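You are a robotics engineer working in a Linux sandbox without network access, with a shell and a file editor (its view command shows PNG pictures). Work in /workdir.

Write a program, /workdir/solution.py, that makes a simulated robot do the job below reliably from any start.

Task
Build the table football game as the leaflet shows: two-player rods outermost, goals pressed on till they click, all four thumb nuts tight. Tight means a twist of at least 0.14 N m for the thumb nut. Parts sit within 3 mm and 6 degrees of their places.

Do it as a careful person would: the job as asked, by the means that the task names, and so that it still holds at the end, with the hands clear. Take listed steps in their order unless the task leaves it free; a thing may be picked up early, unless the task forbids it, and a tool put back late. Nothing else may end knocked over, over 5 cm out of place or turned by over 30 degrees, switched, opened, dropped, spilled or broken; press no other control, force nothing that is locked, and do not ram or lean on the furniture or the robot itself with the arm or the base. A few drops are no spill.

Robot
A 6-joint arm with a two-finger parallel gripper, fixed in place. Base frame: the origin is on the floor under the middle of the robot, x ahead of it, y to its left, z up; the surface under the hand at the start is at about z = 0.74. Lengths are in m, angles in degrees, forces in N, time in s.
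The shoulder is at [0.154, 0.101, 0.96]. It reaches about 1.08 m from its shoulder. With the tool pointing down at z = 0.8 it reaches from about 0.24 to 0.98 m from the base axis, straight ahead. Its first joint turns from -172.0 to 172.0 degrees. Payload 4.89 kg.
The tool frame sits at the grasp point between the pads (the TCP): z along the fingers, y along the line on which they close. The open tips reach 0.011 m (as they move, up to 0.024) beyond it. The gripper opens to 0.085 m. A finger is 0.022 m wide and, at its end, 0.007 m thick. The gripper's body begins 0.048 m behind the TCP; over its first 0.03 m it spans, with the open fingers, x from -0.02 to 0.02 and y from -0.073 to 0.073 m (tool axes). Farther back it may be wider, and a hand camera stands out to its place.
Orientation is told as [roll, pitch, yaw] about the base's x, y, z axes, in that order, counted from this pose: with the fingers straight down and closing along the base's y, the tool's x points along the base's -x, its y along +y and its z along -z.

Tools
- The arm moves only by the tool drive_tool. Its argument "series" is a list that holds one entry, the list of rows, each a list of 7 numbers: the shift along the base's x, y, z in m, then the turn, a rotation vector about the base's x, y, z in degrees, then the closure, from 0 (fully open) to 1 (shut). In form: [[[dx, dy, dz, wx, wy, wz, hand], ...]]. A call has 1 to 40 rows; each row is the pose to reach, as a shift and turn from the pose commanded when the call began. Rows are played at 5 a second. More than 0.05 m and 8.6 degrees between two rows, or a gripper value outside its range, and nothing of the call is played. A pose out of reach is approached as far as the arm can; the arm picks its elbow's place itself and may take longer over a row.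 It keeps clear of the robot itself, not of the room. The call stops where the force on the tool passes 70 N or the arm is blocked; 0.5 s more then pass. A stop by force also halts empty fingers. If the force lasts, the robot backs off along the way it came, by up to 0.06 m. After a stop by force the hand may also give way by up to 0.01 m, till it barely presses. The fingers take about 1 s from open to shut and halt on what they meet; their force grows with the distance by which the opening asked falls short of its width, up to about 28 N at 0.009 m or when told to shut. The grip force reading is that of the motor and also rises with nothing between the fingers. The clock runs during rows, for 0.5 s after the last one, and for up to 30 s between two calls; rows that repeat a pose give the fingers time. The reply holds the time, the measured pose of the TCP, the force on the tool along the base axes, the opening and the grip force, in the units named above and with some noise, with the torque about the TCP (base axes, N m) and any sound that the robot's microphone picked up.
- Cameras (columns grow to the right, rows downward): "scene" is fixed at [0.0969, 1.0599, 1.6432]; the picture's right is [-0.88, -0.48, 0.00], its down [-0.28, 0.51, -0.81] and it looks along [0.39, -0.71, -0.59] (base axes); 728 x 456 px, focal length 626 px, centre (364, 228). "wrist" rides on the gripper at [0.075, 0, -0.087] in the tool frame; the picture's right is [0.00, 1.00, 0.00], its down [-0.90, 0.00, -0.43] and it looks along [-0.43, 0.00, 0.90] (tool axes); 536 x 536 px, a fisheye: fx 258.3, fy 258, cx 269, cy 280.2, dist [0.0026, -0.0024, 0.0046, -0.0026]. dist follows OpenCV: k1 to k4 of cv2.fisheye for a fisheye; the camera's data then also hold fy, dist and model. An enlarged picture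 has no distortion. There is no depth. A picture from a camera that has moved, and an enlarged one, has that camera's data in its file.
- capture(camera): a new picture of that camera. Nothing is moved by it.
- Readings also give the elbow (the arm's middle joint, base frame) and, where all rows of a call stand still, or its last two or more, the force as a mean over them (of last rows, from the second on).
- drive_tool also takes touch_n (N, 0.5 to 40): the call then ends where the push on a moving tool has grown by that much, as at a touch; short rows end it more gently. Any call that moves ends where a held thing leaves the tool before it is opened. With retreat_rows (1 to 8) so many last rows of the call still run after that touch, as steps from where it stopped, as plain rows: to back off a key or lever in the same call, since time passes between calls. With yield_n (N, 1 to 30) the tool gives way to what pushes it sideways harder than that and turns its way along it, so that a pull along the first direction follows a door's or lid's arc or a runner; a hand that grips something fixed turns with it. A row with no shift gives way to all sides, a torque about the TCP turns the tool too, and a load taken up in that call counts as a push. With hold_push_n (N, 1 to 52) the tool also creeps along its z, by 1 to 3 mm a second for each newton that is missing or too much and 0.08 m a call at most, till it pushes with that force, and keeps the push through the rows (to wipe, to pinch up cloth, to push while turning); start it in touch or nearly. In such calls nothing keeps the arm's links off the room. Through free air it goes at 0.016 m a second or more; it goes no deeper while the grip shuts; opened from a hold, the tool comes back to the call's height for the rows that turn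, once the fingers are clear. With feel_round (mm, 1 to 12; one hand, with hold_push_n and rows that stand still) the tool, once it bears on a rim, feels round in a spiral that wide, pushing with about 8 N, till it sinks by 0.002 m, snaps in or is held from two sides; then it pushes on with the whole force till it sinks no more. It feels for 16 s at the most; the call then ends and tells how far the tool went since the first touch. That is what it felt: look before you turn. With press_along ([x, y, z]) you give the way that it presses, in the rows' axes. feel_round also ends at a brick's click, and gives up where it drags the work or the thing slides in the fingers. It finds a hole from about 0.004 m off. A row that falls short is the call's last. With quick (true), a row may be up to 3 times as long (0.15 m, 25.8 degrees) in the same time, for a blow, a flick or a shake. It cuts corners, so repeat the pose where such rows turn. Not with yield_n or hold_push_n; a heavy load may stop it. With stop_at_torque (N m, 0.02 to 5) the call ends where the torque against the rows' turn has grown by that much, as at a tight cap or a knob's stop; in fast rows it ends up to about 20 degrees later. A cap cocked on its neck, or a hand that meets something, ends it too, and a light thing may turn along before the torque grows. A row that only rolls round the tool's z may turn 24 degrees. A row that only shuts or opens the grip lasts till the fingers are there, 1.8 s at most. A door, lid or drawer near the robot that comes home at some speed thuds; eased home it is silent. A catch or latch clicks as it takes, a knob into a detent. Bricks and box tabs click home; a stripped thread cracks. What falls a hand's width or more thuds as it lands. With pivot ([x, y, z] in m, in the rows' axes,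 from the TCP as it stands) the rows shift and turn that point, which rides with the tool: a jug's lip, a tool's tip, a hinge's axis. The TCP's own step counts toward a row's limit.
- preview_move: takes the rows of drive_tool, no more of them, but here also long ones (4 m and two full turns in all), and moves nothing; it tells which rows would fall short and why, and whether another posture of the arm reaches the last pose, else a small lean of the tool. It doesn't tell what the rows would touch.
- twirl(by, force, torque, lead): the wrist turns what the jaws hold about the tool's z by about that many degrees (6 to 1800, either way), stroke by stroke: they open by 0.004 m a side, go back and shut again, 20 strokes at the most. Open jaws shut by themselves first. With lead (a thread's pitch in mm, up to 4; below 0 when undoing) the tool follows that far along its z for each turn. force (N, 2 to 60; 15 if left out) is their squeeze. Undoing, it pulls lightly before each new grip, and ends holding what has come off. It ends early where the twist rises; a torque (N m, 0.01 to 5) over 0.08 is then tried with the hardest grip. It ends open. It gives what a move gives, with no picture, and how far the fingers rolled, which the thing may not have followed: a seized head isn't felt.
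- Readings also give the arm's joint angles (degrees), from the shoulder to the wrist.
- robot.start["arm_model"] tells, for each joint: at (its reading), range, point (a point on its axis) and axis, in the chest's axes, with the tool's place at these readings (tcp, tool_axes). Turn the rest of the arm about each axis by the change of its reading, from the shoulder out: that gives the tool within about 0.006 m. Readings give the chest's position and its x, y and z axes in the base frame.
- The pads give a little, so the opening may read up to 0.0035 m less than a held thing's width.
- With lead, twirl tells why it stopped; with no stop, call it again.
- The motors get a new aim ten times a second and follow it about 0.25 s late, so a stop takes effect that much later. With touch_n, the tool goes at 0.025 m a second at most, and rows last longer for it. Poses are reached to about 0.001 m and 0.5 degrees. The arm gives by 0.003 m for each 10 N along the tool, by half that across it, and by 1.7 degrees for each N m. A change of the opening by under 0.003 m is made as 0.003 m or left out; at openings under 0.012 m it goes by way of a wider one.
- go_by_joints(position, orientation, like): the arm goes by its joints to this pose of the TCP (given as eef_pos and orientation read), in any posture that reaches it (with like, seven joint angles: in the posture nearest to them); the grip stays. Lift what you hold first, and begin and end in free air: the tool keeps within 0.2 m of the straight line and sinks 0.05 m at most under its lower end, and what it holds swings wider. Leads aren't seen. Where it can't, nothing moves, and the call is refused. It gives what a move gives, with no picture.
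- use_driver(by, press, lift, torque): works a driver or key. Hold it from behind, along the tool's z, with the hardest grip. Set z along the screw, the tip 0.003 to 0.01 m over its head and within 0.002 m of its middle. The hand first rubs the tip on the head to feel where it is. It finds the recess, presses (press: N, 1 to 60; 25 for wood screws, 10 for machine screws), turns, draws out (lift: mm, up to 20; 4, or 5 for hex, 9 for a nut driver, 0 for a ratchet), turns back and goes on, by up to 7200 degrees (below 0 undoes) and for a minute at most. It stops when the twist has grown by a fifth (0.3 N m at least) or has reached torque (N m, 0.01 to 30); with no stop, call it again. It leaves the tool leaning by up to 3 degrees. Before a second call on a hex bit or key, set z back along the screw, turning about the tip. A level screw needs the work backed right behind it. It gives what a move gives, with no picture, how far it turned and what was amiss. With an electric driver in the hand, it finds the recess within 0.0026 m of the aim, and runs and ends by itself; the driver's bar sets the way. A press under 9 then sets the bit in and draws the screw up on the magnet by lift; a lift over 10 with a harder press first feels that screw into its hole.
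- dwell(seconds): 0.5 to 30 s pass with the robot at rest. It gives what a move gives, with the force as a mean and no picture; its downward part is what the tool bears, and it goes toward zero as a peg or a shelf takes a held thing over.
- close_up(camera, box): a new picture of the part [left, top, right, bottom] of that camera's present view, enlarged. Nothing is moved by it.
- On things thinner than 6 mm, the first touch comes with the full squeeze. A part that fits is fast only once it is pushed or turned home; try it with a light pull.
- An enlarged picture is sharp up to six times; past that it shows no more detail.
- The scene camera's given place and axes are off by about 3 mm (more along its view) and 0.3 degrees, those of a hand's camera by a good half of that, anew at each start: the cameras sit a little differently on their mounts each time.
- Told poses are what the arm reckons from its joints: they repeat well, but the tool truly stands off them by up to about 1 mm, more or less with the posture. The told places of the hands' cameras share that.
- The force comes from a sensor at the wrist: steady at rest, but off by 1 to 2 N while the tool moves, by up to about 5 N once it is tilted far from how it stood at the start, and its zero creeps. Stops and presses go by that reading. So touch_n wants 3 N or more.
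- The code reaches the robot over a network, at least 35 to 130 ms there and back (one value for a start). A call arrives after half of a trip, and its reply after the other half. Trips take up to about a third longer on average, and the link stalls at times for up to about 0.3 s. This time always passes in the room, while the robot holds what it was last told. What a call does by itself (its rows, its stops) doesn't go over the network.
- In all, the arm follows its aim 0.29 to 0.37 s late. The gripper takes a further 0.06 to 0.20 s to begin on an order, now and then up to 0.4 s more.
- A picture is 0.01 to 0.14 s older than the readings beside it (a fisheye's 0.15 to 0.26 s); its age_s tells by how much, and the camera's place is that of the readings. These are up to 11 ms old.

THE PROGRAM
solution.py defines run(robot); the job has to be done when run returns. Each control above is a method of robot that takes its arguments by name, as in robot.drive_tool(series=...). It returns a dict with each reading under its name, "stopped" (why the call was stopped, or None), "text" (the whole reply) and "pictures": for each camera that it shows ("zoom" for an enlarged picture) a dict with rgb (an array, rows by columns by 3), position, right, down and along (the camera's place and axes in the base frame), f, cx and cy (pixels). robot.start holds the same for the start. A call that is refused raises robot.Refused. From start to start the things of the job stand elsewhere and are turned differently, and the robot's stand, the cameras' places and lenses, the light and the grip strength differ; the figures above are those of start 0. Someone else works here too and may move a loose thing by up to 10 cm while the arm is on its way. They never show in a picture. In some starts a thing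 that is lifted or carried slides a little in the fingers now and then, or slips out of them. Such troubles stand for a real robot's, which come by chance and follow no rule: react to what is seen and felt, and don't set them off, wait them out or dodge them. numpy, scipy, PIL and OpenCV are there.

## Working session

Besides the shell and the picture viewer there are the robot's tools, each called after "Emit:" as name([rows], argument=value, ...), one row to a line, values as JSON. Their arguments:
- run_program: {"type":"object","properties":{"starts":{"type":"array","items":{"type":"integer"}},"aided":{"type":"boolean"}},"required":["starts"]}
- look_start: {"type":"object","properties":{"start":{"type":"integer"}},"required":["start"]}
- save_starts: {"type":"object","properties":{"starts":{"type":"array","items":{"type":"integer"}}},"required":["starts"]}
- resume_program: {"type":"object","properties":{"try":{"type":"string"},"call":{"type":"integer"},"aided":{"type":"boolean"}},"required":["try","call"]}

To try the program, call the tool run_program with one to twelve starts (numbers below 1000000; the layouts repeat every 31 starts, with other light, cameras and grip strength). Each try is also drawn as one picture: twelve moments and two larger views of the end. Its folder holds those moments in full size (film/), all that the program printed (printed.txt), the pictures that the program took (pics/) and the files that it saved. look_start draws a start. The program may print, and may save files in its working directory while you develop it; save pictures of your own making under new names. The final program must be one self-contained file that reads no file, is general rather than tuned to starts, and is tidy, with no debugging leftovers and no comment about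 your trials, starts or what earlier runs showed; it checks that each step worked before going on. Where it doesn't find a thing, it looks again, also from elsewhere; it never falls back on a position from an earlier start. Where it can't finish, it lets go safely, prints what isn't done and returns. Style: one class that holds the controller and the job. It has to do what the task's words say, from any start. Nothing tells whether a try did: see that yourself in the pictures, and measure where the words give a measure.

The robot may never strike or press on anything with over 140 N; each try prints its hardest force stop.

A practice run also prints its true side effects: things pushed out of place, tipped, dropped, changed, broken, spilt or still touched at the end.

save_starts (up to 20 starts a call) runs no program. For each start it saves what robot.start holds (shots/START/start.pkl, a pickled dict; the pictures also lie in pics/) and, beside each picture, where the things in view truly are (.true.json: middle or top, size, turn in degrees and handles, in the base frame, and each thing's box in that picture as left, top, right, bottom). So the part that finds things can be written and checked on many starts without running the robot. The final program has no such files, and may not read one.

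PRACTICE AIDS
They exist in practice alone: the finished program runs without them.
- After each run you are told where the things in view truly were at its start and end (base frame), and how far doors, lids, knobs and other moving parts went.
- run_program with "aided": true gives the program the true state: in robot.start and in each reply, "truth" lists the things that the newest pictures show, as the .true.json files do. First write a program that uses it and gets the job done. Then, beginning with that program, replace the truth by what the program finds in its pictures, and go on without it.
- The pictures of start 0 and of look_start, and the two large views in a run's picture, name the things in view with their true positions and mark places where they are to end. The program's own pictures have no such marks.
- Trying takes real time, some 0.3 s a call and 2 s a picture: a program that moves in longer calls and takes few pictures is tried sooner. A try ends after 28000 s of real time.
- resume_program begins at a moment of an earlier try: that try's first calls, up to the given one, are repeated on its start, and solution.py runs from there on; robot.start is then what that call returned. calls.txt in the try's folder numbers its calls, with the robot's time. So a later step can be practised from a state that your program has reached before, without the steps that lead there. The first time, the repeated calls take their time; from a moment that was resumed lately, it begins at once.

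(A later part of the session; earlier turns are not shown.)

```bash
cd /workdir && cat src/a_geometry.py src/b_models.py
```

```text
"""Builds the table football game of the leaflet.

Every part is known by a small solid model. The hand's camera finds a part by
its colour and outline and then fits the model's edges to the picture. A held
part and its seat are measured in the same way before they are put together.
Poses are 4 x 4 matrices; the models are written in mm, all else is in m.
"""
import functools
import itertools
import re
from types import SimpleNamespace as Record

import cv2
import numpy as np
from scipy.optimize import least_squares
from scipy.spatial import ConvexHull
from scipy.spatial.transform import Rotation

MM = 0.001
X, Y, Z = np.eye(3)


# ------------------------------------------------------------------ poses

def shift(x=0.0, y=0.0, z=0.0):
    pose = np.eye(4)
    pose[:3, 3] = x, y, z
    return pose


def turn(axes, *degrees):
    pose = np.eye(4)
    pose[:3, :3] = Rotation.from_euler(axes, np.squeeze(degrees), degrees=True).as_matrix()
    return pose


def small_motion(step):
    """The pose given by a shift and a rotation vector (radians)."""
    pose = shift(*step[:3])
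    pose[:3, :3] = Rotation.from_rotvec(step[3:]).as_matrix()
    return pose


def motion_of(pose):
    return np.r_[pose[:3, 3], Rotation.from_matrix(pose[:3, :3]).as_rotvec()]


def inverse(pose):
    result = np.eye(4)
    result[:3, :3] = pose[:3, :3].T
    result[:3, 3] = -pose[:3, :3].T @ pose[:3, 3]
    return result


def carry(pose, points):
    return np.asarray(points) @ pose[:3, :3].T + pose[:3, 3]


def unit(vectors):
    return vectors / np.maximum(np.linalg.norm(vectors, axis=-1, keepdims=True), 1e-12)


def heading(vector):
    return np.degrees(np.arctan2(vector[1], vector[0]))


def levelled(pose, height):
    return shift(*pose[:2, 3], height) @ turn('z', heading(pose[:, 0]))


def about(place, degrees):
    """A turn about the upright through the place."""
    return shift(*place) @ turn('z', degrees) @ shift(*-place)


def apart(first, second):
    """Distance and angle (degrees) between two poses."""
    step = motion_of(inverse(first) @ second)
    return np.linalg.norm(step[:3]), np.degrees(np.linalg.norm(step[3:]))


# ----------------------------------------------------------------- models

def model(colour=None, period=360):
    """An empty model: convex solids, fixed edges and the outlines of round bodies.

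    It looks the same when turned by the period (degrees) about its z; a twin looks
    nearly the same after half a turn, and one that repeats does so after a shift along
    its x. The slack is given if it can rest at any tilt. A shaded one stands out more by
    its hue than by its brightness.
    """
    return Record(colour=colour, period=period, twin=period == 360, repeats=False, slack=None, shaded=False,
                  yaws=range(0, max(period, 1), 10), solids=[], edges=[], rounds=[])


def add_solid(shape, corners, colour=None):
    corners = np.array(corners, float) * MM
    hull = ConvexHull(corners)
    skin = [np.linspace(start, end, int(np.linalg.norm(end - start) / (4 * MM)) + 2)
            for face in corners[hull.simplices] for start, end in itertools.combinations(face, 2)]
    shape.solids.append(Record(corners=corners, planes=np.unique(hull.equations.round(7), axis=0),
                               skin=np.vstack(skin), colour=colour or shape.colour))


def add_edge(shape, start, end, line=False, seam=False):
    start, end = np.array(start, float), np.array(end, float)
    length = np.linalg.norm(end - start)
    for share in np.linspace(0, 1, max(1, int(length / 1.5)) + 2)[1:-1]:
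        point = start + share * (end - start)
        shape.edges.append([*point * MM, *(end - start) / length, line, seam])


def add_circle(shape, middle, radius, axis=Z, line=False):
    first, second = np.roll(axis, 1), np.roll(axis, 2)
    for angle in np.linspace(0, 2 * np.pi, max(16, int(4 * radius)), endpoint=False):
        point = middle + radius * (np.cos(angle) * first + np.sin(angle) * second)
        along = np.cos(angle) * second - np.sin(angle) * first
        shape.edges.append([*point * MM, *along, line, False])


def add_box(shape, xs, ys, zs, colour=None, edges=True):
    corners = np.array(list(itertools.product(xs, ys, zs)), float)
    add_solid(shape, corners, colour)
    for start, end in itertools.combinations(corners, 2):
        if edges and np.count_nonzero(start != end) == 1:
            add_edge(shape, start, end, seam=True)


def add_round(shape, origin, axis, profile, colour=None, rims=(), outline=True):
    """A convex body of revolution; the profile lists (place along the axis, radius)."""
    angles = np.linspace(0, 2 * np.pi, 12, endpoint=False)
    ring = np.outer(np.cos(angles), np.roll(axis, 1)) + np.outer(np.sin(angles), np.roll(axis, 2))
    add_solid(shape, np.vstack([origin + at * axis + r * ring for at, r in profile]), colour)
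    for (at0, r0), (at1, r1) in zip(profile, profile[1:]) if outline else ():
        for share in np.linspace(0, 1, max(1, int(abs(at1 - at0) / 1.5)) + 2)[1:-1]:
            middle = origin + (at0 + share * (at1 - at0)) * axis
            shape.rounds.append([*middle * MM, *axis, (r0 + share * (r1 - r0)) * MM,
                                 (r1 - r0) / (at1 - at0)])
    for index in rims:
        add_circle(shape, origin + profile[index][0] * axis, profile[index][1], axis)


def depth_in(shape, points):
    """How deep the points lie in the model; outside, minus their rough distance to it."""
    heights = points @ shape.planes[..., :3].reshape(-1, 3).T + shape.planes[..., 3].ravel()
    return -heights.reshape(len(points), *shape.planes.shape[:2]).max(2).min(1)


def gap(first, first_pose, second, second_pose, enough):
    """The room between two models, if it is less than enough; below 0 where they overlap."""
    between = carry(first_pose, first.middle) - carry(second_pose, second.middle)
    if np.linalg.norm(between) > first.radius + second.radius + enough:
        return enough
    relative = inverse(first_pose) @ second_pose
    for shape, points in ((first, carry(relative, second.skin)), (second, carry(inverse(relative), first.skin))):
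        points = points[((points > shape.low - enough) & (points < shape.high + enough)).all(1)]
        if len(points):
            enough = min(enough, -depth_in(shape, points).max())
    return enough


def finish(shape, rests=(), fallen=(), racked=None):
    """Packs the model into arrays and drops the seams between boxes that adjoin.

    The rests tell how it stands on the table and the fallen ones how it lies there;
    racked is its height in its rack.
    """
    most = max(len(solid.planes) for solid in shape.solids)
    shape.planes = np.array([np.resize(solid.planes, (most, 4)) for solid in shape.solids])
    shape.corners = np.vstack([solid.corners for solid in shape.solids])
    shape.low, shape.high = shape.corners.min(0), shape.corners.max(0)
    shape.middle = (shape.low + shape.high) / 2
    coloured = np.vstack([solid.corners for solid in shape.solids if solid.colour == shape.colour])
    shape.heart = (coloured.min(0) + coloured.max(0)) / 2
    shape.radius = np.linalg.norm(shape.corners - shape.middle, axis=1).max()
    edges = np.array(shape.edges, float).reshape(-1, 8)
    first, second = np.roll(edges[:, 3:6], 1, 1), np.roll(edges[:, 3:6], 2, 1)
    filled = sum(depth_in(shape, edges[:, :3] + 0.2 * MM * (a * first + b * second)) > 0
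                 for a in (-1, 1) for b in (-1, 1)) if len(edges) else np.zeros(0)
    shape.edges = edges[(edges[:, 7] == 0) | (filled % 2 == 1), :7]
    skin = np.vstack([solid.skin for solid in shape.solids])
    shape.skin = np.vstack([skin[np.unique(skin // (4 * MM), axis=0, return_index=True)[1]], shape.corners])
    shape.rounds = np.array(shape.rounds, float).reshape(-1, 8)
    shape.rests, shape.fallen = ([shift(z=-carry(rest, shape.corners)[:, 2].min()) @ rest for rest in group]
                                 for group in (rests, fallen))
    shape.stances = shape.rests + shape.fallen
    shape.rests += [shift(z=racked * MM)] if racked else []
    return shape


UPRIGHT = np.eye(4)
BOARD, WALL, RAIL = 20, 50, 10                  # heights
STUD_X, STUD_Y, STUD_TOP = 145, 88, 68
PIN_X, PIN_Y, PIN_TOP = 173.6, 41, 6.4
NOTCHES, NOTCH_DEPTH = (-96, -32, 32, 96), 10
ROD_HEIGHT = WALL - NOTCH_DEPTH + 3


def pitch_model():
    """The board: x runs from the red end to the blue one, z = 0 is its top."""
    shape = model('green')
    add_box(shape, (-156, 156), (-102, 102), (-BOARD, 0), edges=False)
    add_circle(shape, -0.15 * Y, 23.4, line=True)
    lines = [((0, -78), (0, 78)), ((-129, 78.4), (129, 78.4)), ((-129, -78.7), (129, -78.7))]
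    for s, colour in ((-1, 'red'), (1, 'blue')):
        add_box(shape, (156 * s, 195 * s), (-102, 102), (-BOARD, 0), colour, edges=False)
        add_box(shape, (99 * s, 129 * s), (-41, 41), (-1, 0), colour, edges=False)
        add_box(shape, (-195, 195), (101 * s, 102 * s), (-BOARD, 0), 'other', edges=False)
        add_box(shape, (194 * s, 195 * s), (-102, 102), (-BOARD, 0), 'other', edges=False)
        add_edge(shape, (156 * s, -102, 0), (156 * s, 102, 0))
        add_edge(shape, (195 * s, -102, 0), (195 * s, 102, 0))
        add_edge(shape, (-195, 102 * s, 0), (195, 102 * s, 0))
        lines += [((129.6 * s, -78), (129.6 * s, 78)), ((98.9 * s, -41), (98.9 * s, 41)),
                  ((100 * s, 41.35), (128 * s, 41.35)), ((100 * s, -41.65), (128 * s, -41.65))]
        for t in (-1, 1):
            add_round(shape, np.array([STUD_X * s, STUD_Y * t, 0]), Z, [(0, 3), (STUD_TOP, 3)],
                      colour='other', outline=False)
    for start, end in lines:
        add_edge(shape, (*start, 0), (*end, 0), line=True)
    return finish(shape, [UPRIGHT])


def end_wall_model():
    """Along y, standing on z = 0; the grooves for the side walls face +x."""
    shape = model('black')
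    add_box(shape, (-11, 11), (-30, 30), (32, WALL))
    for s in (-1, 1):
        add_box(shape, (-11, 11), (30 * s, 83.45 * s), (0, WALL))
        add_box(shape, (-11, 6), (83.45 * s, 92.55 * s), (0, WALL))
        add_box(shape, (-11, 11), (92.55 * s, 101.9 * s), (0, WALL))
        add_round(shape, 22 * s * Y, Z, [(WALL, 3), (WALL + 6, 3)], colour='other', rims=[1])
        for z in (0, WALL):
            add_circle(shape, np.array([0, STUD_Y * s, z]), 3.8)
    return finish(shape, [UPRIGHT], [turn('y', 90), turn('y', -90)])


def side_wall_model():
    """Along x, standing on z = 0."""
    shape = model('white', 180)
    shape.repeats = True
    end, floor = 138.5, WALL - NOTCH_DEPTH
    cuts = [-end] + [notch + s * 3.7 for notch in NOTCHES for s in (-1, 1)] + [end]
    add_box(shape, (-end, end), (-4, 4), (0, floor), edges=False)
    outline = [(end - 3, 0), (3 - end, 0), (-end, 3)]
    for left, right in zip(cuts[::2], cuts[1::2]):
        add_box(shape, (left, right), (-4, 4), (floor - 1, WALL), edges=False)
        outline += ([(left, WALL)] if left == -end else
                    [(left, floor), (left, WALL - 2), (left + 2, WALL)])
        outline += ([(right, WALL), (right, 3)] if right == end else
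                    [(right - 2, WALL), (right, WALL - 2), (right, floor)])
    for (x0, z0), (x1, z1) in zip(outline, outline[1:] + outline[:1]):
        add_edge(shape, (x0, -4, z0), (x0, 4, z0))
        for y in (-4, 4):
            add_edge(shape, (x0, y, z0), (x1, y, z1))
    return finish(shape, [], [UPRIGHT, turn('x', 90)], racked=8)


def rail_model():
    """Along x, lying on z = 0."""
    shape = model('brown', 180)
    shape.repeats = True
    add_box(shape, (-156, 156), (-11, 11), (0, RAIL))
    for z in (0, RAIL):
        for x, radius in ((-STUD_X, 3.8), (0, 6), (STUD_X, 3.8)):
            add_circle(shape, np.array([x, 0, z]), radius)
    return finish(shape, [], [UPRIGHT, turn('x', 90)], racked=24)


def goal_model(colour):
    """Along y, standing on z = 0; its mouth faces +x."""
    shape = model(colour)
    add_box(shape, (-16, 16), (-30, 30), (31, 34))
    add_box(shape, (-16, -13), (-30, 30), (0, 31))
    for s in (-1, 1):
        add_box(shape, (-16, 16), (30 * s, 33 * s), (0, 34))
        add_box(shape, (-8, 8), (33 * s, 49 * s), (0, 4))
        for z in (0, 4):
            add_circle(shape, np.array([0, PIN_Y * s, z]), 2.85)
    return finish(shape, [UPRIGHT], [turn('y', 90), turn('y', -90), turn('y', 180)])


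def score_bar_model(colour):
    """Along y, standing on z = 0; the beads are at +y."""
    shape = model(colour)
    add_box(shape, (-8, 8), (-42, 42), (0, 9))
    for s in (-1, 1):
        add_box(shape, (-5, 5), (38.5 * s, 42 * s), (9, 26))
        for z in (0, 9):
            add_circle(shape, np.array([0, 22 * s, z]), 3.55)
    add_round(shape, 20 * Z, Y, [(-38.5, 1.2), (2, 1.2)], colour='other')
    for k in range(5):
        add_round(shape, 20 * Z + (5.4 + 7.35 * k) * Y, Y, [(-3.3, 3.5), (-1.6, 5), (1.6, 5), (3.3, 3.5)])
    return finish(shape, [UPRIGHT], [turn('y', 90), turn('y', -90)])


def rod_model(colour, players):
    """Along y, its handle at -y; the origin is on the axis, amid the players."""
    shape = model(colour)
    shape.slack, shape.twin = (5, 5, 5, 5, 10, 5), False
    origin = np.zeros(3)
    add_round(shape, origin, Y, [(-114, 3), (120, 3)], colour='other', rims=[1])
    add_round(shape, origin, Y, [(-168, 8.1), (-165, 8.5), (-146, 8.7), (-121, 7.2)], rims=[0])
    add_round(shape, origin, Y, [(-121, 7.2), (-114, 8.8)], rims=[1])
    for s in (-1, 1):
        add_round(shape, 63 * s * Y, Y, [(-3, 5.25), (3, 5.25)], colour='other', rims=[0, 1])
    for y in players:
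        add_box(shape, (-3, 3), (y - 5.6, y + 5.6), (-36, -27))
        add_round(shape, y * Y, Z, [(-27, 3.1), (-4, 5.4), (5, 6.3), (9, 2.5)])
        add_round(shape, y * Y, Z, [(9, 2.5), (12, 4.35), (15.5, 4.35), (19.4, 1.5)])
    standing = turn('x', 12.8) if len(players) == 2 else UPRIGHT
    return finish(shape, [standing], [turn('y', 90), turn('y', -90)], racked=50)


def nut_model():
    shape = model('brass', 0)
    add_round(shape, np.zeros(3), Z, [(0, 10.05), (12, 10.05)], rims=[0, 1])
    for z in (0, 12):
        add_circle(shape, z * Z, 4.25)
    return finish(shape, [UPRIGHT], [turn('x', 90)])


def ball_model():
    shape = model('white', 0)
    shape.shaded = True
    angles = np.radians(np.arange(-75, 76, 15))
    for axis in (X, Y):
        add_round(shape, 10 * Z, axis, list(zip(10.05 * np.sin(angles), 10.05 * np.cos(angles))))
    return finish(shape, [UPRIGHT])


def rod_rack_model():
    shape = model('wood', 180)
    add_box(shape, (-100, 100), (-84, 84), (0, 8))
    for s in (-1, 1):
        add_box(shape, (-100, 100), (84 * s, 92 * s), (0, 52))
    return finish(shape, [UPRIGHT])


def wall_rack_model():
    shape = model('wood', 180)
    add_box(shape, (-62, 62), (-104, 104), (0, 8))
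    for s in (-1, 1):
        add_box(shape, (62 * s, 78 * s), (-104, 104), (0, 24))
    return finish(shape, [UPRIGHT])


def tray_model():
    shape = model('wood', 180)
    add_box(shape, (-18, 18), (-50, 50), (0, 12))
    return finish(shape, [UPRIGHT])


def peg_board_model():
    """A game that stands nearby, with room for its tall pegs on either half."""
    shape = model('wood', 180)
    add_box(shape, (-30, 30), (-113, 113), (0, 20))
    add_box(shape, (-14, 14), (-100, 100), (20, 175), 'other', edges=False)
    return finish(shape, [UPRIGHT])


def leaflet_model():
    """It faces the robot and leans back toward +x."""
    shape = model('paper')
    shape.twin, shape.yaws = False, range(-20, 21, 5)
    slope = np.array([0.5, 0, 0.866])
    add_solid(shape, [at * slope + (x, y, 0) for at in (0, 70) for x in (0, 4) for y in (-208, 208)])
    add_solid(shape, [(x, y, z) for x, _, z in (0 * X, 302 * slope, 151 * X) for y in (-208, 208)], 'other')
    add_edge(shape, -208 * Y, 208 * Y)
    for y in (-208, 208):
        add_edge(shape, y * Y, y * Y + 302 * slope)
    return finish(shape, [UPRIGHT])


def tip_reach(opening):
    """How far the fingertips reach beyond the TCP (m)."""
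    return np.sqrt(0.05715 ** 2 - (opening / 2 - 0.0054) ** 2) - 0.0329


@functools.cache
def wrist_model():
    """The fourth joint's housings, along y."""
    shape = model()
    add_round(shape, np.zeros(3), Y, [(-180, 50), (50, 50)], outline=False)
    return finish(shape)


@functools.cache
def hand_model(opening, whole=True):
    """The gripper in the tool's frame; if whole, with its camera and the wrist."""
    shape = model()
    gap, tip = opening / MM / 2, tip_reach(opening) / MM
    for s in (-1, 1):
        add_box(shape, (-11, 11), (gap * s, (gap + 7.5) * s), (tip - 38, tip), edges=False)
        add_box(shape, (-8, 8), ((gap + 7) * s, (gap + 14) * s), (tip - 45, tip - 6), edges=False)
        links = [(13.5, gap + 1, tip - 42), (13.5, gap + 13, tip - 39), (13.5, gap + 30, tip - 45),
                 (18, 5, -80), (18, gap * 0.8 + 3, tip - 58), (10, 62 + gap / 4, -66), (10, 68, -95)]
        add_solid(shape, [(x * t, y * s, z) for x, y, z in links for t in (-1, 1)])
    add_solid(shape, [(x * t, y * s, z) for x, y, z in ((18, 22, -50), (18, 43, -80), (18, 43, -105))
                      for s in (-1, 1) for t in (-1, 1)])
    if whole:
        add_round(shape, np.zeros(3), Z, [(-290, 44), (-180, 44), (-102, 39)], outline=False)
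        add_box(shape, (-58, -30), (-18, 18), (-126, -86), edges=False)
        add_box(shape, (30, 99), (-18, 18), (-130, -84), edges=False)
    return finish(shape)
```

```bash
cd /workdir && cat src/c_vision.py src/d_search.py; cat dev/rv.py dev/hook.py dev/lib.py
```

```text
# --------------------------------------------------------------- pictures

def view_of(picture, correction=np.eye(4)):
    """A picture with its camera's pose; the correction acts in the camera's own frame."""
    left, _, right = np.linalg.svd(np.array([picture[k] for k in ('right', 'down', 'along')]).T)
    told = shift(*picture['position'])
    told[:3, :3] = left @ right
    return Record(rgb=np.asarray(picture['rgb'], np.float32), told=told, pose=told @ correction,
                  focal=np.array([picture['f'], picture.get('fy', picture['f'])]),
                  centre=np.array([picture['cx'], picture['cy']]) - 0.5,
                  fisheye=picture.get('dist'), hiders=[], maps={})


def project(view, points):
    local = (points - view.pose[:3, 3]) @ view.pose[:3, :3]
    if view.fisheye is None:
        return local[..., :2] / np.maximum(local[..., 2:], 1e-4) * view.focal + view.centre
    off_axis = np.maximum(np.linalg.norm(local[..., :2], axis=-1, keepdims=True), 1e-9)
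    angle = np.arctan2(off_axis, local[..., 2:])
    angle = angle * np.polyval([*view.fisheye[::-1], 1], np.minimum(angle, 1.3) ** 2)
    return local[..., :2] / off_axis * angle * view.focal + view.centre


def in_picture(view, pixels, margin=0):
    size = np.array(view.rgb.shape[1::-1])
    inside = ((pixels >= margin) & (pixels <= size - 1 - margin)).all(-1)
    if view.fisheye is not None:
        inside &= np.linalg.norm(pixels - view.centre, axis=-1) < 1.08 * view.focal[0] - margin
    return inside


def sample(image, pixels, border=0):
    pixels = pixels.astype(np.float32)
    return cv2.remap(image, pixels[..., 0], pixels[..., 1], cv2.INTER_LINEAR,
                     borderValue=(border,) * 4)


def hidden(points, eye, shape, pose, grow=-0.15 * MM):
    """Which points the model hides from the eye."""
    back = inverse(pose)
    points, eye = carry(back, points), carry(back, eye)
    rays = eye - points
    nearest = np.clip(((shape.middle - points) * rays).sum(1) / (rays * rays).sum(1), 0, 1)
    near = np.linalg.norm(points + nearest[:, None] * rays - shape.middle, axis=1) < shape.radius + MM
    normals = shape.planes[..., :3].reshape(-1, 3).T
    size = (near.sum(), *shape.planes.shape[:2])
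    height = (points[near] @ normals).reshape(size) + shape.planes[..., 3] - grow
    rate = (rays[near] @ normals).reshape(size)
    rate[rate == 0] = 1e-12
    crossing = -height / rate
    enter = np.where(rate < 0, crossing, 0).max(2)
    leave = np.where(rate > 0, crossing, 1).min(2)
    near[near] = (np.maximum(enter, 0) < np.minimum(leave, 1)).any(1)
    return near


def visible_edges(view, shape, pose, hiders=(), most=700):
    """Points on the edges that the view shows: place, direction, and whether it is a white line."""
    eye = carry(inverse(pose), view.pose[:3, 3])
    edges = [shape.edges]
    middle, axis, radius, slope = np.split(shape.rounds, [3, 6, 7], axis=1)
    to_eye = eye - middle
    height = (to_eye * axis).sum(1, keepdims=True)
    across = to_eye - height * axis
    cosine = (radius + slope * height) / np.maximum(np.linalg.norm(across, axis=1, keepdims=True), 1e-9)
    for side in (-1, 1):
        outward = (cosine * unit(across)
                   + side * np.sqrt(np.maximum(1 - cosine ** 2, 0)) * np.cross(axis, unit(across)))
        outline = np.hstack([middle + radius * outward, unit(axis + slope * outward), 0 * radius])
        edges.append(outline[np.abs(cosine[:, 0]) < 0.98])
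    edges = np.vstack(edges)
    edges = edges[in_picture(view, project(view, carry(pose, edges[:, :3])), 6)]
    edges = edges[::len(edges) // (3 * most) + 1]
    edges = edges[~hidden(carry(pose, edges[:, :3]), view.pose[:3, 3], shape, pose)]
    edges = edges[::len(edges) // most + 1]
    for other, where in [*view.hiders, *hiders]:
        edges = edges[~hidden(carry(pose, edges[:, :3]), view.pose[:3, 3], other, where, 0.7 * MM)]
    return edges


def match_edges(view, shape, pose, edges, reach):
    """Looks across each edge, up to the reach, for the step in the picture that belongs to it."""
    points = carry(pose, edges[:, :3])
    pixels = project(view, points)
    along = unit(project(view, points + 0.1 * MM * edges[:, 3:6] @ pose[:3, :3].T) - pixels)
    normal = along[:, ::-1] * [1, -1]
    gradient = np.stack([((project(view, points + 0.1 * MM * axis) - pixels) * normal).sum(1)
                         for axis in np.eye(3)], 1) / (0.1 * MM)
    scale = np.linalg.norm(gradient, axis=1)
    spread = np.maximum(reach * scale, 1.5)[:, None]
    is_line = edges[:, 6:] > 0
    stride = np.maximum(np.maximum(spread / 18, 0.5), is_line * 0.3 * MM * scale[:, None])
    steps = np.arange(-26, 27) * stride
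    across = pixels[:, None] + normal[:, None] * steps[..., None]
    profile = sum(sample(view.rgb, across + k * along[:, None]) for k in (-2, -1, 0, 1, 2)) / 5
    if shape.shaded:
        grey = profile.mean(2, keepdims=True) + 6
        profile = 110 * ((profile + 6) / grey) ** 2 * (grey / 110) ** 0.5
    taps = np.arange(-7, 8)
    step_kernel = taps * np.exp(-taps ** 2 / 6)
    line_kernel = (1 - taps ** 2 / 7) * np.exp(-taps ** 2 / 14)
    light = (profile + 10) ** 2.2
    gain = 8 / 2.2 / light[:, 18:35].mean(1, keepdims=True) ** (1.7 / 2.2)
    step = cv2.filter2D(light * gain, -1, step_kernel[None] / step_kernel[8:].sum())
    line = cv2.filter2D(profile.min(2), -1, (line_kernel - line_kernel.mean())[None] / 4)
    strength = np.where(is_line, line - 8, np.sqrt((step ** 2).mean(2))).clip(0)
    strength *= in_picture(view, across, 4)
    peaks = (strength >= np.roll(strength, 1, 1)) & (strength > np.roll(strength, -1, 1))
    merit = peaks * (np.abs(steps) <= spread) * strength / (strength + 25) * np.exp(-(steps / spread) ** 2)
    best, rows = np.clip(merit.argmax(1), 1, 51), np.arange(len(edges))
    before, peak, after = (strength[rows, best + k] for k in (-1, 0, 1))
    offset = steps[rows, best] + stride[:, 0] * (after - before) / np.maximum(4 * peak - 2 * (before + after), 1e-6)
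    weight = np.clip((peak - 3) / 12, 0, 1) * (merit.max(1) > 0)
    return Record(points=points, pixels=pixels, normal=normal, gradient=gradient, scale=scale,
                  offset=np.where(weight > 0, offset, 0), weight=weight)


def fit(views, shape, pose, freedom, reach=3 * MM, hiders=(), axes=None):
    """Fits the model's edges to the views.

    The freedom tells how far the pose is expected to be off: mm along and degrees
    about the given axes (the model's own by default). Returns the pose, the share
    of the visible edges that were met, and how many there were.
    """
    anchor = shift(*carry(pose, shape.middle))
    anchor[:3, :3] = (pose if axes is None else axes)[:3, :3]
    prior = np.diag(1 / np.r_[np.array(freedom[:3]) * MM, np.radians(freedom[3:])] ** 2)
    start, step, share, count = inverse(anchor) @ pose, np.zeros(6), 0.0, 0
    for stage in (1, 0.7, 0.5, 0.3, 0.2, 0.12, 0.08):
        frame = anchor @ small_motion(step)
        matches = []
        for view in views:
            edges = visible_edges(view, shape, frame @ start, hiders)
            if len(edges):
                matches.append(match_edges(view, shape, frame @ start, edges, max(reach * stage, 0.5 * MM)))
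        count = sum(len(match.points) for match in matches)
        if count < 12:
            return pose, 0.0, count
        points, gradient, scale, offset, weight = (
            np.concatenate([getattr(match, key) for match in matches])
            for key in ('points', 'gradient', 'scale', 'offset', 'weight'))
        gradient = gradient @ anchor[:3, :3]
        lever = (points - frame[:3, 3]) @ anchor[:3, :3]
        jacobian = np.hstack([gradient, np.cross(lever, gradient)])
        noise = np.hypot(0.5, 0.1 * MM * scale)
        change = np.zeros(6)
        for _ in range(6):
            miss = offset - jacobian @ change
            tolerance = np.maximum(0.4 * reach * stage * scale, 1.5 * noise)
            trust = weight / (1 + (miss / tolerance) ** 2) ** 2 / noise ** 2 * min(1, 60 / count)
            change = np.linalg.solve(jacobian.T * trust @ jacobian + prior,
                                     jacobian.T @ (trust * offset) - prior @ step)
        moved = small_motion(np.r_[np.zeros(3), change[3:]]) @ small_motion(np.r_[np.zeros(3), step[3:]])
        step = np.r_[step[:3] + change[:3], motion_of(moved)[3:]]
        share = np.mean((weight > 0.15) & (np.abs(miss) < np.maximum(1.0, 0.35 * MM * scale)))
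    return small_motion(motion_of(anchor @ small_motion(step) @ start)), share, count


def edge_support(view, shape, pose, hiders=()):
    """The model's edge points that the view bears out, less those that it does not."""
    edges = visible_edges(view, shape, pose, hiders, most=5000)
    if not len(edges):
        return 0.0
    match = match_edges(view, shape, pose, edges, 0.8 * MM)
    near = np.abs(match.offset) < np.maximum(1.0, 0.5 * MM * match.scale)
    return (2 * match.weight * near - 1).sum()


def slid_to_match(view, shape, pose, direction, span, hiders=()):
    """Slides the model along the direction to where the view bears out most of its edges."""
    poses = [shift(*direction * offset) @ pose for offset in np.arange(-span, span, 1.5 * MM)]
    return max([pose, *poses], key=lambda one: edge_support(view, shape, one, hiders))


# ---------------------------------------------------------- finding things

TABLE = 0.74
CELL, PLAN_CORNER, PLAN_SIZE = 2.5 * MM, np.array([0.0, -1.1]), (520, 880)
PLAN_LEVEL = TABLE + 0.02


def colours_of(view):
    """The picture's colour classes, judged against the colour of the table."""
    logs = np.log(cv2.GaussianBlur(view.rgb, (0, 0), 0.7) + 4)
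    red, blue, light = logs[..., 0] - logs[..., 1], logs[..., 2] - logs[..., 1], logs[..., 1]
    table = (red < -0.02) & (red > -0.35) & (blue > -0.03) & (blue < 0.22) & (light > 4.0)
    table[int(0.63 * len(table)):] = False
    usual = [np.median(c[table]) if table.sum() > 2000 else fallback
             for c, fallback in ((red, -0.12), (blue, 0.08), (light, 4.8))]
    red, blue, light = red - usual[0], blue - usual[1], light - usual[2]
    warm = red - blue
    white = (warm > 0.17) & (warm < 0.52) & (red > 0.05) & (blue < -0.04) & (light > -0.25)
    paper = cv2.morphologyEx(np.uint8(white), cv2.MORPH_OPEN, np.ones((4, 4)))
    return {'red': (red > 0.35) & (blue > -0.4 * red) & (blue < 0.2),
            'blue': (blue > 0.2) & (red < 0.12),
            'green': (red < -0.15) & (blue < -0.25),
            'white': white,
            'paper': cv2.morphologyEx(paper, cv2.MORPH_CLOSE, np.ones((37, 37))),
            'black': ((np.hypot(red - 0.12, blue + 0.05) < 0.22) & (light < -0.12)
                      & ((warm > 0.14) | (light < -0.95))),
            'brown': (red > 0.28) & (blue < -0.4 * red) & (blue > -1.02 * red),
            'wood': (blue < -0.95 * red) & (blue > -2 * red) & (warm > 0.5),
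            'brass': (red > 0.03) & (blue < -1.8 * red) & (warm > 0.55),
            'table': (np.hypot(red, blue) < 0.1) & (light > -0.9)}


def paint(view, shape, pose, *colours):
    """The outlines of the model's solids, as the view shows them on the plan (in 1/16 cells)."""
    eye, outlines = view.pose[:3, 3], []
    for solid in shape.solids:
        if not colours or solid.colour in colours:
            rays = carry(pose, solid.corners) - eye
            places = eye[:2] + rays[:, :2] * (PLAN_LEVEL - eye[2]) / np.minimum(rays[:, 2:], -5 * MM)
            outlines.append(cv2.convexHull(((places - PLAN_CORNER) / CELL * 16).round().astype(np.int32)))
    return outlines


def fill(outlines, size=PLAN_SIZE, corner=(0, 0)):
    mask = np.zeros(size[::-1], np.uint8)
    for outline in outlines:
        cv2.fillConvexPoly(mask, outline - 16 * np.int32(corner), 255, cv2.LINE_AA, 4)
    return (mask > 200).astype(np.uint8)


def evidence(view, colour, known):
    """A plan of the table: 1 where the colour is, -1 where it is not, 0 where hidden or explained."""
    if not view.maps:
        cells = np.stack(np.meshgrid(*map(np.arange, PLAN_SIZE)), -1) * CELL + PLAN_CORNER
        pixels = project(view, np.dstack([cells, np.full(cells.shape[:2], PLAN_LEVEL)]))
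        covered = fill([outline for hider in view.hiders for outline in paint(view, *hider)])
        seen = in_picture(view, pixels, 3) & (cv2.dilate(covered, np.ones((7, 7))) == 0)
        view.maps = {name: ((sample(np.float32(mask), pixels) > 0.5) * 2 - 1).astype(np.int8) * seen
                     for name, mask in colours_of(view).items()}
    explained = fill([outline for other in known for outline in paint(view, *other, colour, 'other')])
    plan = view.maps[colour].astype(np.float32)
    plan[(cv2.dilate(explained, np.ones((5, 5))) > 0) & (plan > 0)] = 0
    return plan


def stencil(view, shape, pose, colour):
    """Weights for the model's outline and the margin round it, and their corner on the plan."""
    outlines = paint(view, shape, pose, colour)
    spots = np.vstack(outlines).reshape(-1, 2) // 16
    corner = spots.min(0) - 4
    size = np.minimum(spots.max(0) + 6 - corner, 400)
    inside, whole = fill(outlines, size, corner), fill(paint(view, shape, pose), size, corner)
    margin = cv2.dilate(inside, np.ones((7, 7))) > cv2.dilate(whole, np.ones((3, 3)))
    return np.float32(inside / max(inside.sum(), 1) - margin / max(margin.sum(), 1)) / 2, corner


def slide(view, plan, shape, pose, colour, box=None, reach=0):
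    """Shifts the model to where it matches the plan best, with its thickest place within the box.

    Returns the match, 1 at best, and the pose.
    """
    weights, corner = stencil(view, shape, pose, colour)
    low, size = corner - reach, np.array([2 * reach + 1] * 2)
    if box is not None:
        low, size = box[:2] - cv2.minMaxLoc(cv2.GaussianBlur(weights, (0, 0), 2.5))[3], box[2:4]
    window = cv2.warpAffine(plan, np.float32([[1, 0, -low[0]], [0, 1, -low[1]]]),
                            size + weights.shape[::-1] - 1, flags=cv2.INTER_NEAREST)
    _, match, _, place = cv2.minMaxLoc(cv2.matchTemplate(window, weights, cv2.TM_CCORR))
    eye = view.pose[2, 3]
    scale = (eye - carry(pose, shape.heart)[2]) / (eye - PLAN_LEVEL)
    return match, shift(*(low + place - corner) * CELL * scale) @ pose


def likeness(view, shape, pose, known):
    """How well the model's colours match the view."""
    colours = {solid.colour for solid in shape.solids} - {'other'}
    return np.mean([slide(view, evidence(view, colour, known), shape, pose, colour, reach=1)[0]
                    for colour in colours])


def spun(shape, pose, degrees):
    return about(carry(pose, shape.heart), degrees) @ pose


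def search(view, shape, rests, known, near=None):
    """The places in the view that look like the model: (match, pose), the best first."""
    plan = evidence(view, shape.colour, known)
    blobs = cv2.morphologyEx(np.uint8(plan > 0), cv2.MORPH_OPEN, np.ones((2, 2)))
    blobs = cv2.morphologyEx(blobs, cv2.MORPH_CLOSE, np.ones((3, 3)))
    _, _, boxes, middles = cv2.connectedComponentsWithStats(blobs)
< truncated lines 287-324 >
... known) for view in views)

    if not shape.twin:
        return pose
    middle = shift(*shape.middle)
    twin = pose @ middle @ turn('z', 180) @ inverse(middle)
    views = [view for view in views if likeness(view, shape, pose, known) > 0.1]
    return twin if merit(twin) > merit(pose) + doubt else pose


def clashes(shape, pose, known):
    return any(gap(shape, pose, *other, 0) < -4.5 * MM for other in known)


def find(views, shape, rests, known, allowed, guess=None):
    """The pose of the model that the views bear out best, or None. With a guess, it looks near that."""
    near = None if guess is None else carry(guess, shape.middle)
    tries = [(match, pose, view) for view in views for match, pose in search(view, shape, rests, known, near)
             if match > 0.25 and allowed(carry(pose, shape.middle))]
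    tries = sorted(tries, key=lambda one: -one[0])[:5]
    tries = [(raised_clear(view, shape, pose, known) if shape.radius < 0.06 else pose, view)
             for match, pose, view in tries if match > tries[0][0] - 0.3]
    best, found = 0.85, None
    for start, view in tries + [(guess, view) for view in views if guess is not None]:
        pose, share, _ = fit_resting(view, shape, start, known)
        twins = [spun(shape, pose, by) for by in ((0, 180) if shape.twin else (0,))]
        match = max(likeness(view, shape, twin, known) for twin in twins)
        echo = max([likeness(other, shape, pose, known) for other in views if other is not view], default=0)
        merit = match + share + 0.4 * echo - 0.3 * clashes(shape, pose, known) + 0.1 * (start is guess)
        if match > 0.25 and merit > best and (guess is None or share > 0.55):
            best, found, witness = merit, pose, view
    if found is not None and shape.repeats:
        found = slid_to_match(witness, shape, found, found[:3, 0], 0.08, known)
        found = fit_resting(witness, shape, found, known, 3 * MM)[0]
    return None if found is None else right_way_round(views, shape, found, known)


def climbed(views, shape, pose, known):
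    """Lifts and tilts the model, step by step, to where its outline matches the views best."""
    def judged(pose):
        match, pose = slide(views[0], plans[0], shape, pose, shape.colour, reach=3)
        return match + sum(slide(view, plan, shape, pose, shape.colour)[0]
                           for view, plan in zip(views[1:], plans[1:])), pose

    plans = [evidence(view, shape.colour, known) for view in views]
    ray, heart = unit(views[0].pose[:3, 3] - carry(pose, shape.heart)), shift(*shape.heart)
    levers = [max(np.delete(shape.high - shape.low, k).max() / 2, 0.03) for k in range(3)]
    best, pose = max((judged(shift(*ray * rise) @ pose) for rise in np.arange(0, 0.08, 0.01)), key=lambda one: one[0])
    for size in (12 * MM, 6 * MM, 3 * MM):
        for _ in range(12):
            moves = [shift(*ray * step) @ pose for step in (-size, size)]
            moves += [pose @ heart @ small_motion(np.r_[0, 0, 0, axis * step / lever]) @ inverse(heart)
                      for axis, lever in zip(np.eye(3), levers) for step in (-size, size)]
            match, moved = max(map(judged, moves), key=lambda one: one[0])
            if match < best + 0.004:
                break
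            best, pose = match, moved
    return pose


def find_fallen(views, shape, known, near):
    """The pose of a model that may lie anyhow, also on other things, from views of it from several sides; or None."""
    tries = [one for view in views for one in search(view, shape, shape.rests + shape.fallen, known, near)]
    starts = []
    for match, pose in sorted(tries, key=lambda one: -one[0]):
        if match > 0.15 and all(np.dot(apart(pose, other), (1, MM)) > 0.03 for other in starts):
            starts += [pose, spun(shape, pose, 180)] if shape.period else [pose]
    best, found = 0.95, None
    for start, free in itertools.product(starts[:10], (False, True)):
        pose = climbed(views, shape, start, known) if free else start
        freedom = (5, 5, 5, 8, 8, 8) if free or shape.slack else (5, 5, 1, 0.3, 0.3, 5)
        for reach in (6 * MM, 3 * MM):
            pose, share, _ = fit(views, shape, pose, freedom, reach, known, axes=np.eye(4))
        match = np.mean([likeness(view, shape, pose, known) for view in views])
        merit = match + share - 0.2 * clashes(shape, pose, known) - 0.06 * free
        if match > 0.25 and share > 0.5 and merit > best:
            best, found = merit, pose
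    return None if found is None else right_way_round(views, shape, found, known)


def table_outline(views):
    """The near part of the table top, as a convex outline on the plan."""
    cells = []
    for view in views:
        top = cv2.erode(np.uint8(evidence(view, 'table', []) > 0), np.ones((3, 3)))
        top[:, int((0.92 - PLAN_CORNER[0]) / CELL):] = 0
        _, labels, boxes, _ = cv2.connectedComponentsWithStats(top)
        cells.append(np.argwhere(labels == 1 + boxes[1:, 4].argmax())[:, ::-1])
    return cv2.convexHull(np.float32(np.vstack(cells) * CELL + PLAN_CORNER))
"""Views and events of a finished run."""
from lib import *
import re,hook
def events(run):
    d='/workdir/runs/%s/'%run; st=sorted(glob.glob(d+'state*.pkl'),key=lambda f:int(re.findall(r'\d+',f)[-1]))
    corr=pickle.load(open(st[0],'rb'))['correction'] if st else np.eye(4)
    pics=sorted(f for f in glob.glob(d+'pics/*_wrist.png') if not os.path.basename(f).startswith('000'))
    out=[]; step=''; tool=None; n=0; state=None
    for l in open(d+'log.txt'):
        m=re.match(r'#\d+ t[\d.]+ .*?\[([-\d., ]+)\] \[([-\d., ]+)\] F.* w([\d.]+)',l)
        if m: tool=shift(*np.array(eval(m[1]))*MM)@turn('xyz',*eval(m[2]))@DOWN; w=float(m[3])*MM
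        if l.startswith('> do_step'): step=l[10:].strip()
        if l.startswith('SAVED'): state=d+'state%s.pkl'%l.split()[1]
        if l.startswith('  view'): n=int(l.split()[1])
        m=re.match(r'\s+(found|NOTFOUND|preclose|held|off|board|SEARCHED) \(([-\d. ]+)\|([-\d. ]+)\)',l)
        if m and n:
            p=shift(*np.array(m[2].split(),float)*MM)@turn('xyz',*np.array(m[3].split(),float))
            out.append(Record(kind=m[1],pose=p,step=step,n=n,tool=tool,w=w,state=state,pic=pics[n-1] if n<=len(pics) else None,corr=corr,line=l.strip(),run=run))
    return out
def view_at(e):
    j=json.load(open(e.pic[:-4]+'.json')); j['rgb']=cv2.imread(e.pic)[:,:,::-1]
    v=view_of(j,e.corr); v.hiders=[(TableFootball.hand(e.w,False),e.tool)]; return v
class Dummy:
    start={'eef_pos':[.4,0,1],'orientation':[0,0,0],'force':[0,0,0],'ft_torque':[0,0,0],'width':.085}
_g=[None]
def game(state):
    if _g[0] is None: _g[0]=TableFootball(Dummy())
    hook.restore(globals(),_g[0],state); return _g[0]
def rng(s): return range(s) if isinstance(s,int) else s
"""Development logging: wraps the robot and the fit."""
import time,re,pickle,sys,numpy as np,cv2
from scipy.spatial.transform import Rotation
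LOG=None; N=[0]; T=[0.0]
def log(*a):
    global LOG
    if LOG is None: LOG=open('log.txt','w')
    print(*a,file=LOG,flush=True)
def show(p): return '(%.1f %.1f %.1f | %.2f %.2f %.2f)'%(*p[:3,3]*1000,*Rotation.from_matrix(p[:3,:3]).as_euler('xyz',degrees=True))
class Spy:
    def __init__(s,r): s.r=r; s.start=r.start; s.Refused=r.Refused; s.n=0
    def __getattr__(s,k):
        f=getattr(s.r,k)
        def g(**a):
            s.n+=1
            try: x=f(**a)
            except Exception as e: log('#%d'%s.n,k,'REFUSED',e); raise
            o={q:v for q,v in a.items() if q!='series'}
            if k in('capture','close_up'): log('#%d'%s.n,k,o); return x
            t=x['text']; extra=[l for l in t.split('\n') if not re.match(r'(mean force|joints allow|stopped in|time|eef_pos|orientation|force|ft_torque|width|finger_force|joint angles|elbow|chest)',l) and l.strip()]
            log('#%d t%.1f'%(s.n,x['time']),k[:5],len(a['series'][0]) if 'series' in a else '',o or '',[round(v*1000,1) for v in x['eef_pos']],x['orientation'],'F',x.get('mean force',x['force']),'T',x['ft_torque'],'w%.1f'%(x['width']*1000),'g%.0f'%x['finger_force'],'STOP '+x['stopped'][:70] if x['stopped'] else '',' '.join(extra)[:400])
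            return x
        return g
def install(G):
    C=G['TableFootball']
    def wrap(name,after=None):
        f=getattr(C,name,None)
        if f is None: return
        def g(self,*a,**k):
            log('>',name,*[getattr(x,'name','') for x in a])
            r=f(self,*a,**k)
            if after: after(self,a,r)
            return r
        setattr(C,name,g)
    last={}
    look=C.look
    def mylook(self,*a,**k):
        v=look(self,*a,**k); N[0]+=1; last['g']=self; last['v']=v; last['n']=N[0]; log('  view',N[0]); return v
    C.look=mylook
    def draw(self,items,v=None):
        v=v or last['v']; s=1.6
        im=cv2.resize(v.rgb[:,:,::-1].astype(np.uint8),None,fx=s,fy=s,interpolation=cv2.INTER_CUBIC)
        for t in items:
            e=G['visible_edges'](v,t.shape,t.pose,self.known(t),most=300)
            for u in (G['project'](v,G['carry'](t.pose,e[:,:3]))+.5)*s-.5:
                cv2.circle(im,(int(round(u[0]*16)),int(round(u[1]*16))),12,(0,255,255),-1,cv2.LINE_AA,4)
        cv2.imwrite('v%03d.jpg'%last['n'],im)
    fit=G['fit']; fits=[]
    def myfit(*a,**k):
        r=fit(*a,**k); fits.append(r); del fits[:-40]; return r
    G['fit']=myfit
    def sh(pose=None):
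        r=fits[-1] if pose is None else min(fits,key=lambda r:np.abs(r[0][:3,3]-pose[:3,3]).sum())
        return 'share %.2f n %d'%r[1:]
    def a_survey(s,a,r):
        log('  correction',show(s.correction),'back',s.back)
        for t in s.things: log('  ',t.name,show(t.pose))
        save(s)
    wrap('survey',a_survey)
    wrap('locate',lambda s,a,r:(log('   found' if r else '   NOTFOUND',show(a[0].pose),sh(a[0].pose)),draw(s,[a[0]])))
    ml=C.measure_load
    def myml(s,view):
        before=s.held; pickle.dump({'name':s.load.name,'held':before,'tool':s.tool(),'width':s.reading['width'],'view':{k:(v.astype(np.uint8) if k=='rgb' else v) for k,v in vars(view).items() if k not in('hiders','maps')}},open('load%03d.pkl'%N[0],'wb'))
        try: ml(s,view)
        finally:
            d=s.held[:3,3]-before[:3,3]; r=np.degrees(G['motion_of'](s.held@G['inverse'](before))[3:])
            log('   held',show(s.held),sh(s.load.pose),'slid %.1f %.1f %.1f | %.1f %.1f %.1f'%(*d*1000,*r)); draw(s,[s.load])
    C.measure_load=myml
    fr=G['fit_resting']
    def myfr(view,shape,pose,known,reach=0.005):
        r=fr(view,shape,pose,known,reach)
        if sys._getframe(1).f_code.co_name=='pick': log('   preclose',show(r[0]),'share %.2f n %d'%r[1:])
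        return r
    G['fit_resting']=myfr
    wrap('measure_board',lambda s,a,r:(log('   board',show(s.pitch.pose),sh()),draw(s,[s.pitch]+([s.load] if s.load else []))))
    wrap('sits',lambda s,a,r:(log('   off',show(G['inverse'](s.pitch.pose@a[1])@fits[-1][0]),sh(),r),draw(s,[s.pitch,a[0]])))
    ff=G['find_fallen']
    def myff(views,shape,known,near):
        t0=time.process_time(); r=ff(views,shape,known,near); s=last['g']
        name=next((k for k,v in s.kinds.items() if v.shape is shape),'board')
        log('   SEARCHED' if r is not None else '   NOTHING',show(r) if r is not None else near.round(3),sh(r) if r is not None else '','%s v%d cpu %.0f'%(name,N[0],time.process_time()-t0))
        pickle.dump({'name':name,'near':near,'result':r,'things':[(t.name,t.pose) for t in s.things],'views':[{k:(v.astype(np.uint8) if k=='rgb' else v) for k,v in vars(view).items() if k not in('hiders','maps')}|{'tool':view.hiders[0][1]} for view in views]},open('fall%03d.pkl'%N[0],'wb'))
        ims=[]
        for v in views:
            im=v.rgb[:,:,::-1].astype(np.uint8).copy(); c=G['project'](v,near[None])[0]; h=int(60+shape.radius*700); k=440/(2*h)
            im=cv2.warpAffine(im,np.float32([[k,0,k*(h-c[0])],[0,k,k*(h-c[1])]]),(440,440),flags=cv2.INTER_CUBIC)
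            if r is not None:
                e=G['visible_edges'](v,shape,r,known,most=200)
                for u in (G['project'](v,G['carry'](r,e[:,:3]))-c+h)*k: cv2.circle(im,(int(round(u[0]*16)),int(round(u[1]*16))),12,(0,255,255),-1,cv2.LINE_AA,4)
            ims.append(im)
        cv2.imwrite('f%03d.jpg'%N[0],np.hstack(ims))
        return r
    G['find_fallen']=myff
    pl=C.approach
    def myap(s,part,goal):
        r=pl(s,part,goal); p=r[1]
        log('   plan cost %.1f width %.1f fits %d tilt %.0f'%(p.cost,p.grasp.width*1000,p.grasp.fits,np.degrees(np.arccos(min(1,-p.tool[2,2])))),show(r[0].pose)); return r
    C.approach=myap
    wrap('lower',lambda s,a,r:log('   bears at %.1f'%(1000*s.height_over(a[0]))))
    wrap('is_tight',lambda s,a,r:log('   tight',r))
    for n in ('search_for','is_fast','start_thread','pick','do_step','fit_in','let_go','tighten','press_home','set_aside','recover','calibrate','wiggle'): wrap(n)
    init=G['Trouble'].__init__
    G['Trouble'].__init__=lambda s,*a:(init(s,*a),log('TROUBLE',*a))[0]
    done=C.do_step
    def mystep(self,step):
        r=done(self,step); r and save(self); return r
    C.do_step=mystep
def save(g):
    n=g.robot.n
    st={'aim':g.aim,'opening':g.opening,'correction':g.correction,'table':g.table,'things':[{k:v for k,v in vars(t).items() if k!='shape'} for t in g.things],'bare':g.bare,'back':g.back,'steps':[next((i for i,t in enumerate(g.things) if t is s.part),None) for s in g.steps]}
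    pickle.dump(st,open('state%d.pkl'%n,'wb')); log('SAVED',n,'cpu %.0f'%time.process_time())
def restore(G,g,f):
    st=pickle.load(open(f,'rb'))
    for k in ('aim','opening','correction','table','bare','back'): setattr(g,k,st[k])
    P={'board':'pitch_model','leaflet':'leaflet_model','rod rack':'rod_rack_model','wall rack':'wall_rack_model','tray':'tray_model','peg board':'peg_board_model'}
    g.things=[G['Record'](**t,shape=G[P[t['name']]]() if t['name'] in P else g.kinds[t['name']].shape) for t in st['things']]
    g.pitch=g.things[0]
    for s,i in zip(g.steps,st['steps']): s.part=None if i is None else g.things[i]
    g.robot.n=int(re.findall(r'\d+',f)[-1])
import sys,glob,json,pickle,time,os
sys.path.insert(0,'/workdir/dev')
_src=''.join(open(f).read() for f in sorted(glob.glob('/workdir/src/*.py')))
exec(compile(_src,'/workdir/dev/_all.py','exec'),globals()); open('/workdir/dev/_all.py','w').write(_src)
from vis import load
from mont import montage
np.set_printoptions(suppress=True,linewidth=160,precision=4)
def overlay(view,items,scale=1,hiders=()):
    im=cv2.resize(view.rgb[:,:,::-1].astype(np.uint8),None,fx=scale,fy=scale,interpolation=cv2.INTER_CUBIC)
    for shape,pose in items:
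        e=visible_edges(view,shape,pose,hiders,most=400)
        for u in (project(view,carry(pose,e[:,:3]))+.5)*scale-.5:
            cv2.circle(im,(int(round(u[0]*16)),int(round(u[1]*16))),12,(0,255,255),-1,cv2.LINE_AA,4)
    return im
def show(pose):
    return '(%.4f %.4f %.4f | %.2f %.2f %.2f)'%(*pose[:3,3],*Rotation.from_matrix(pose[:3,:3]).as_euler('xyz',degrees=True))
```

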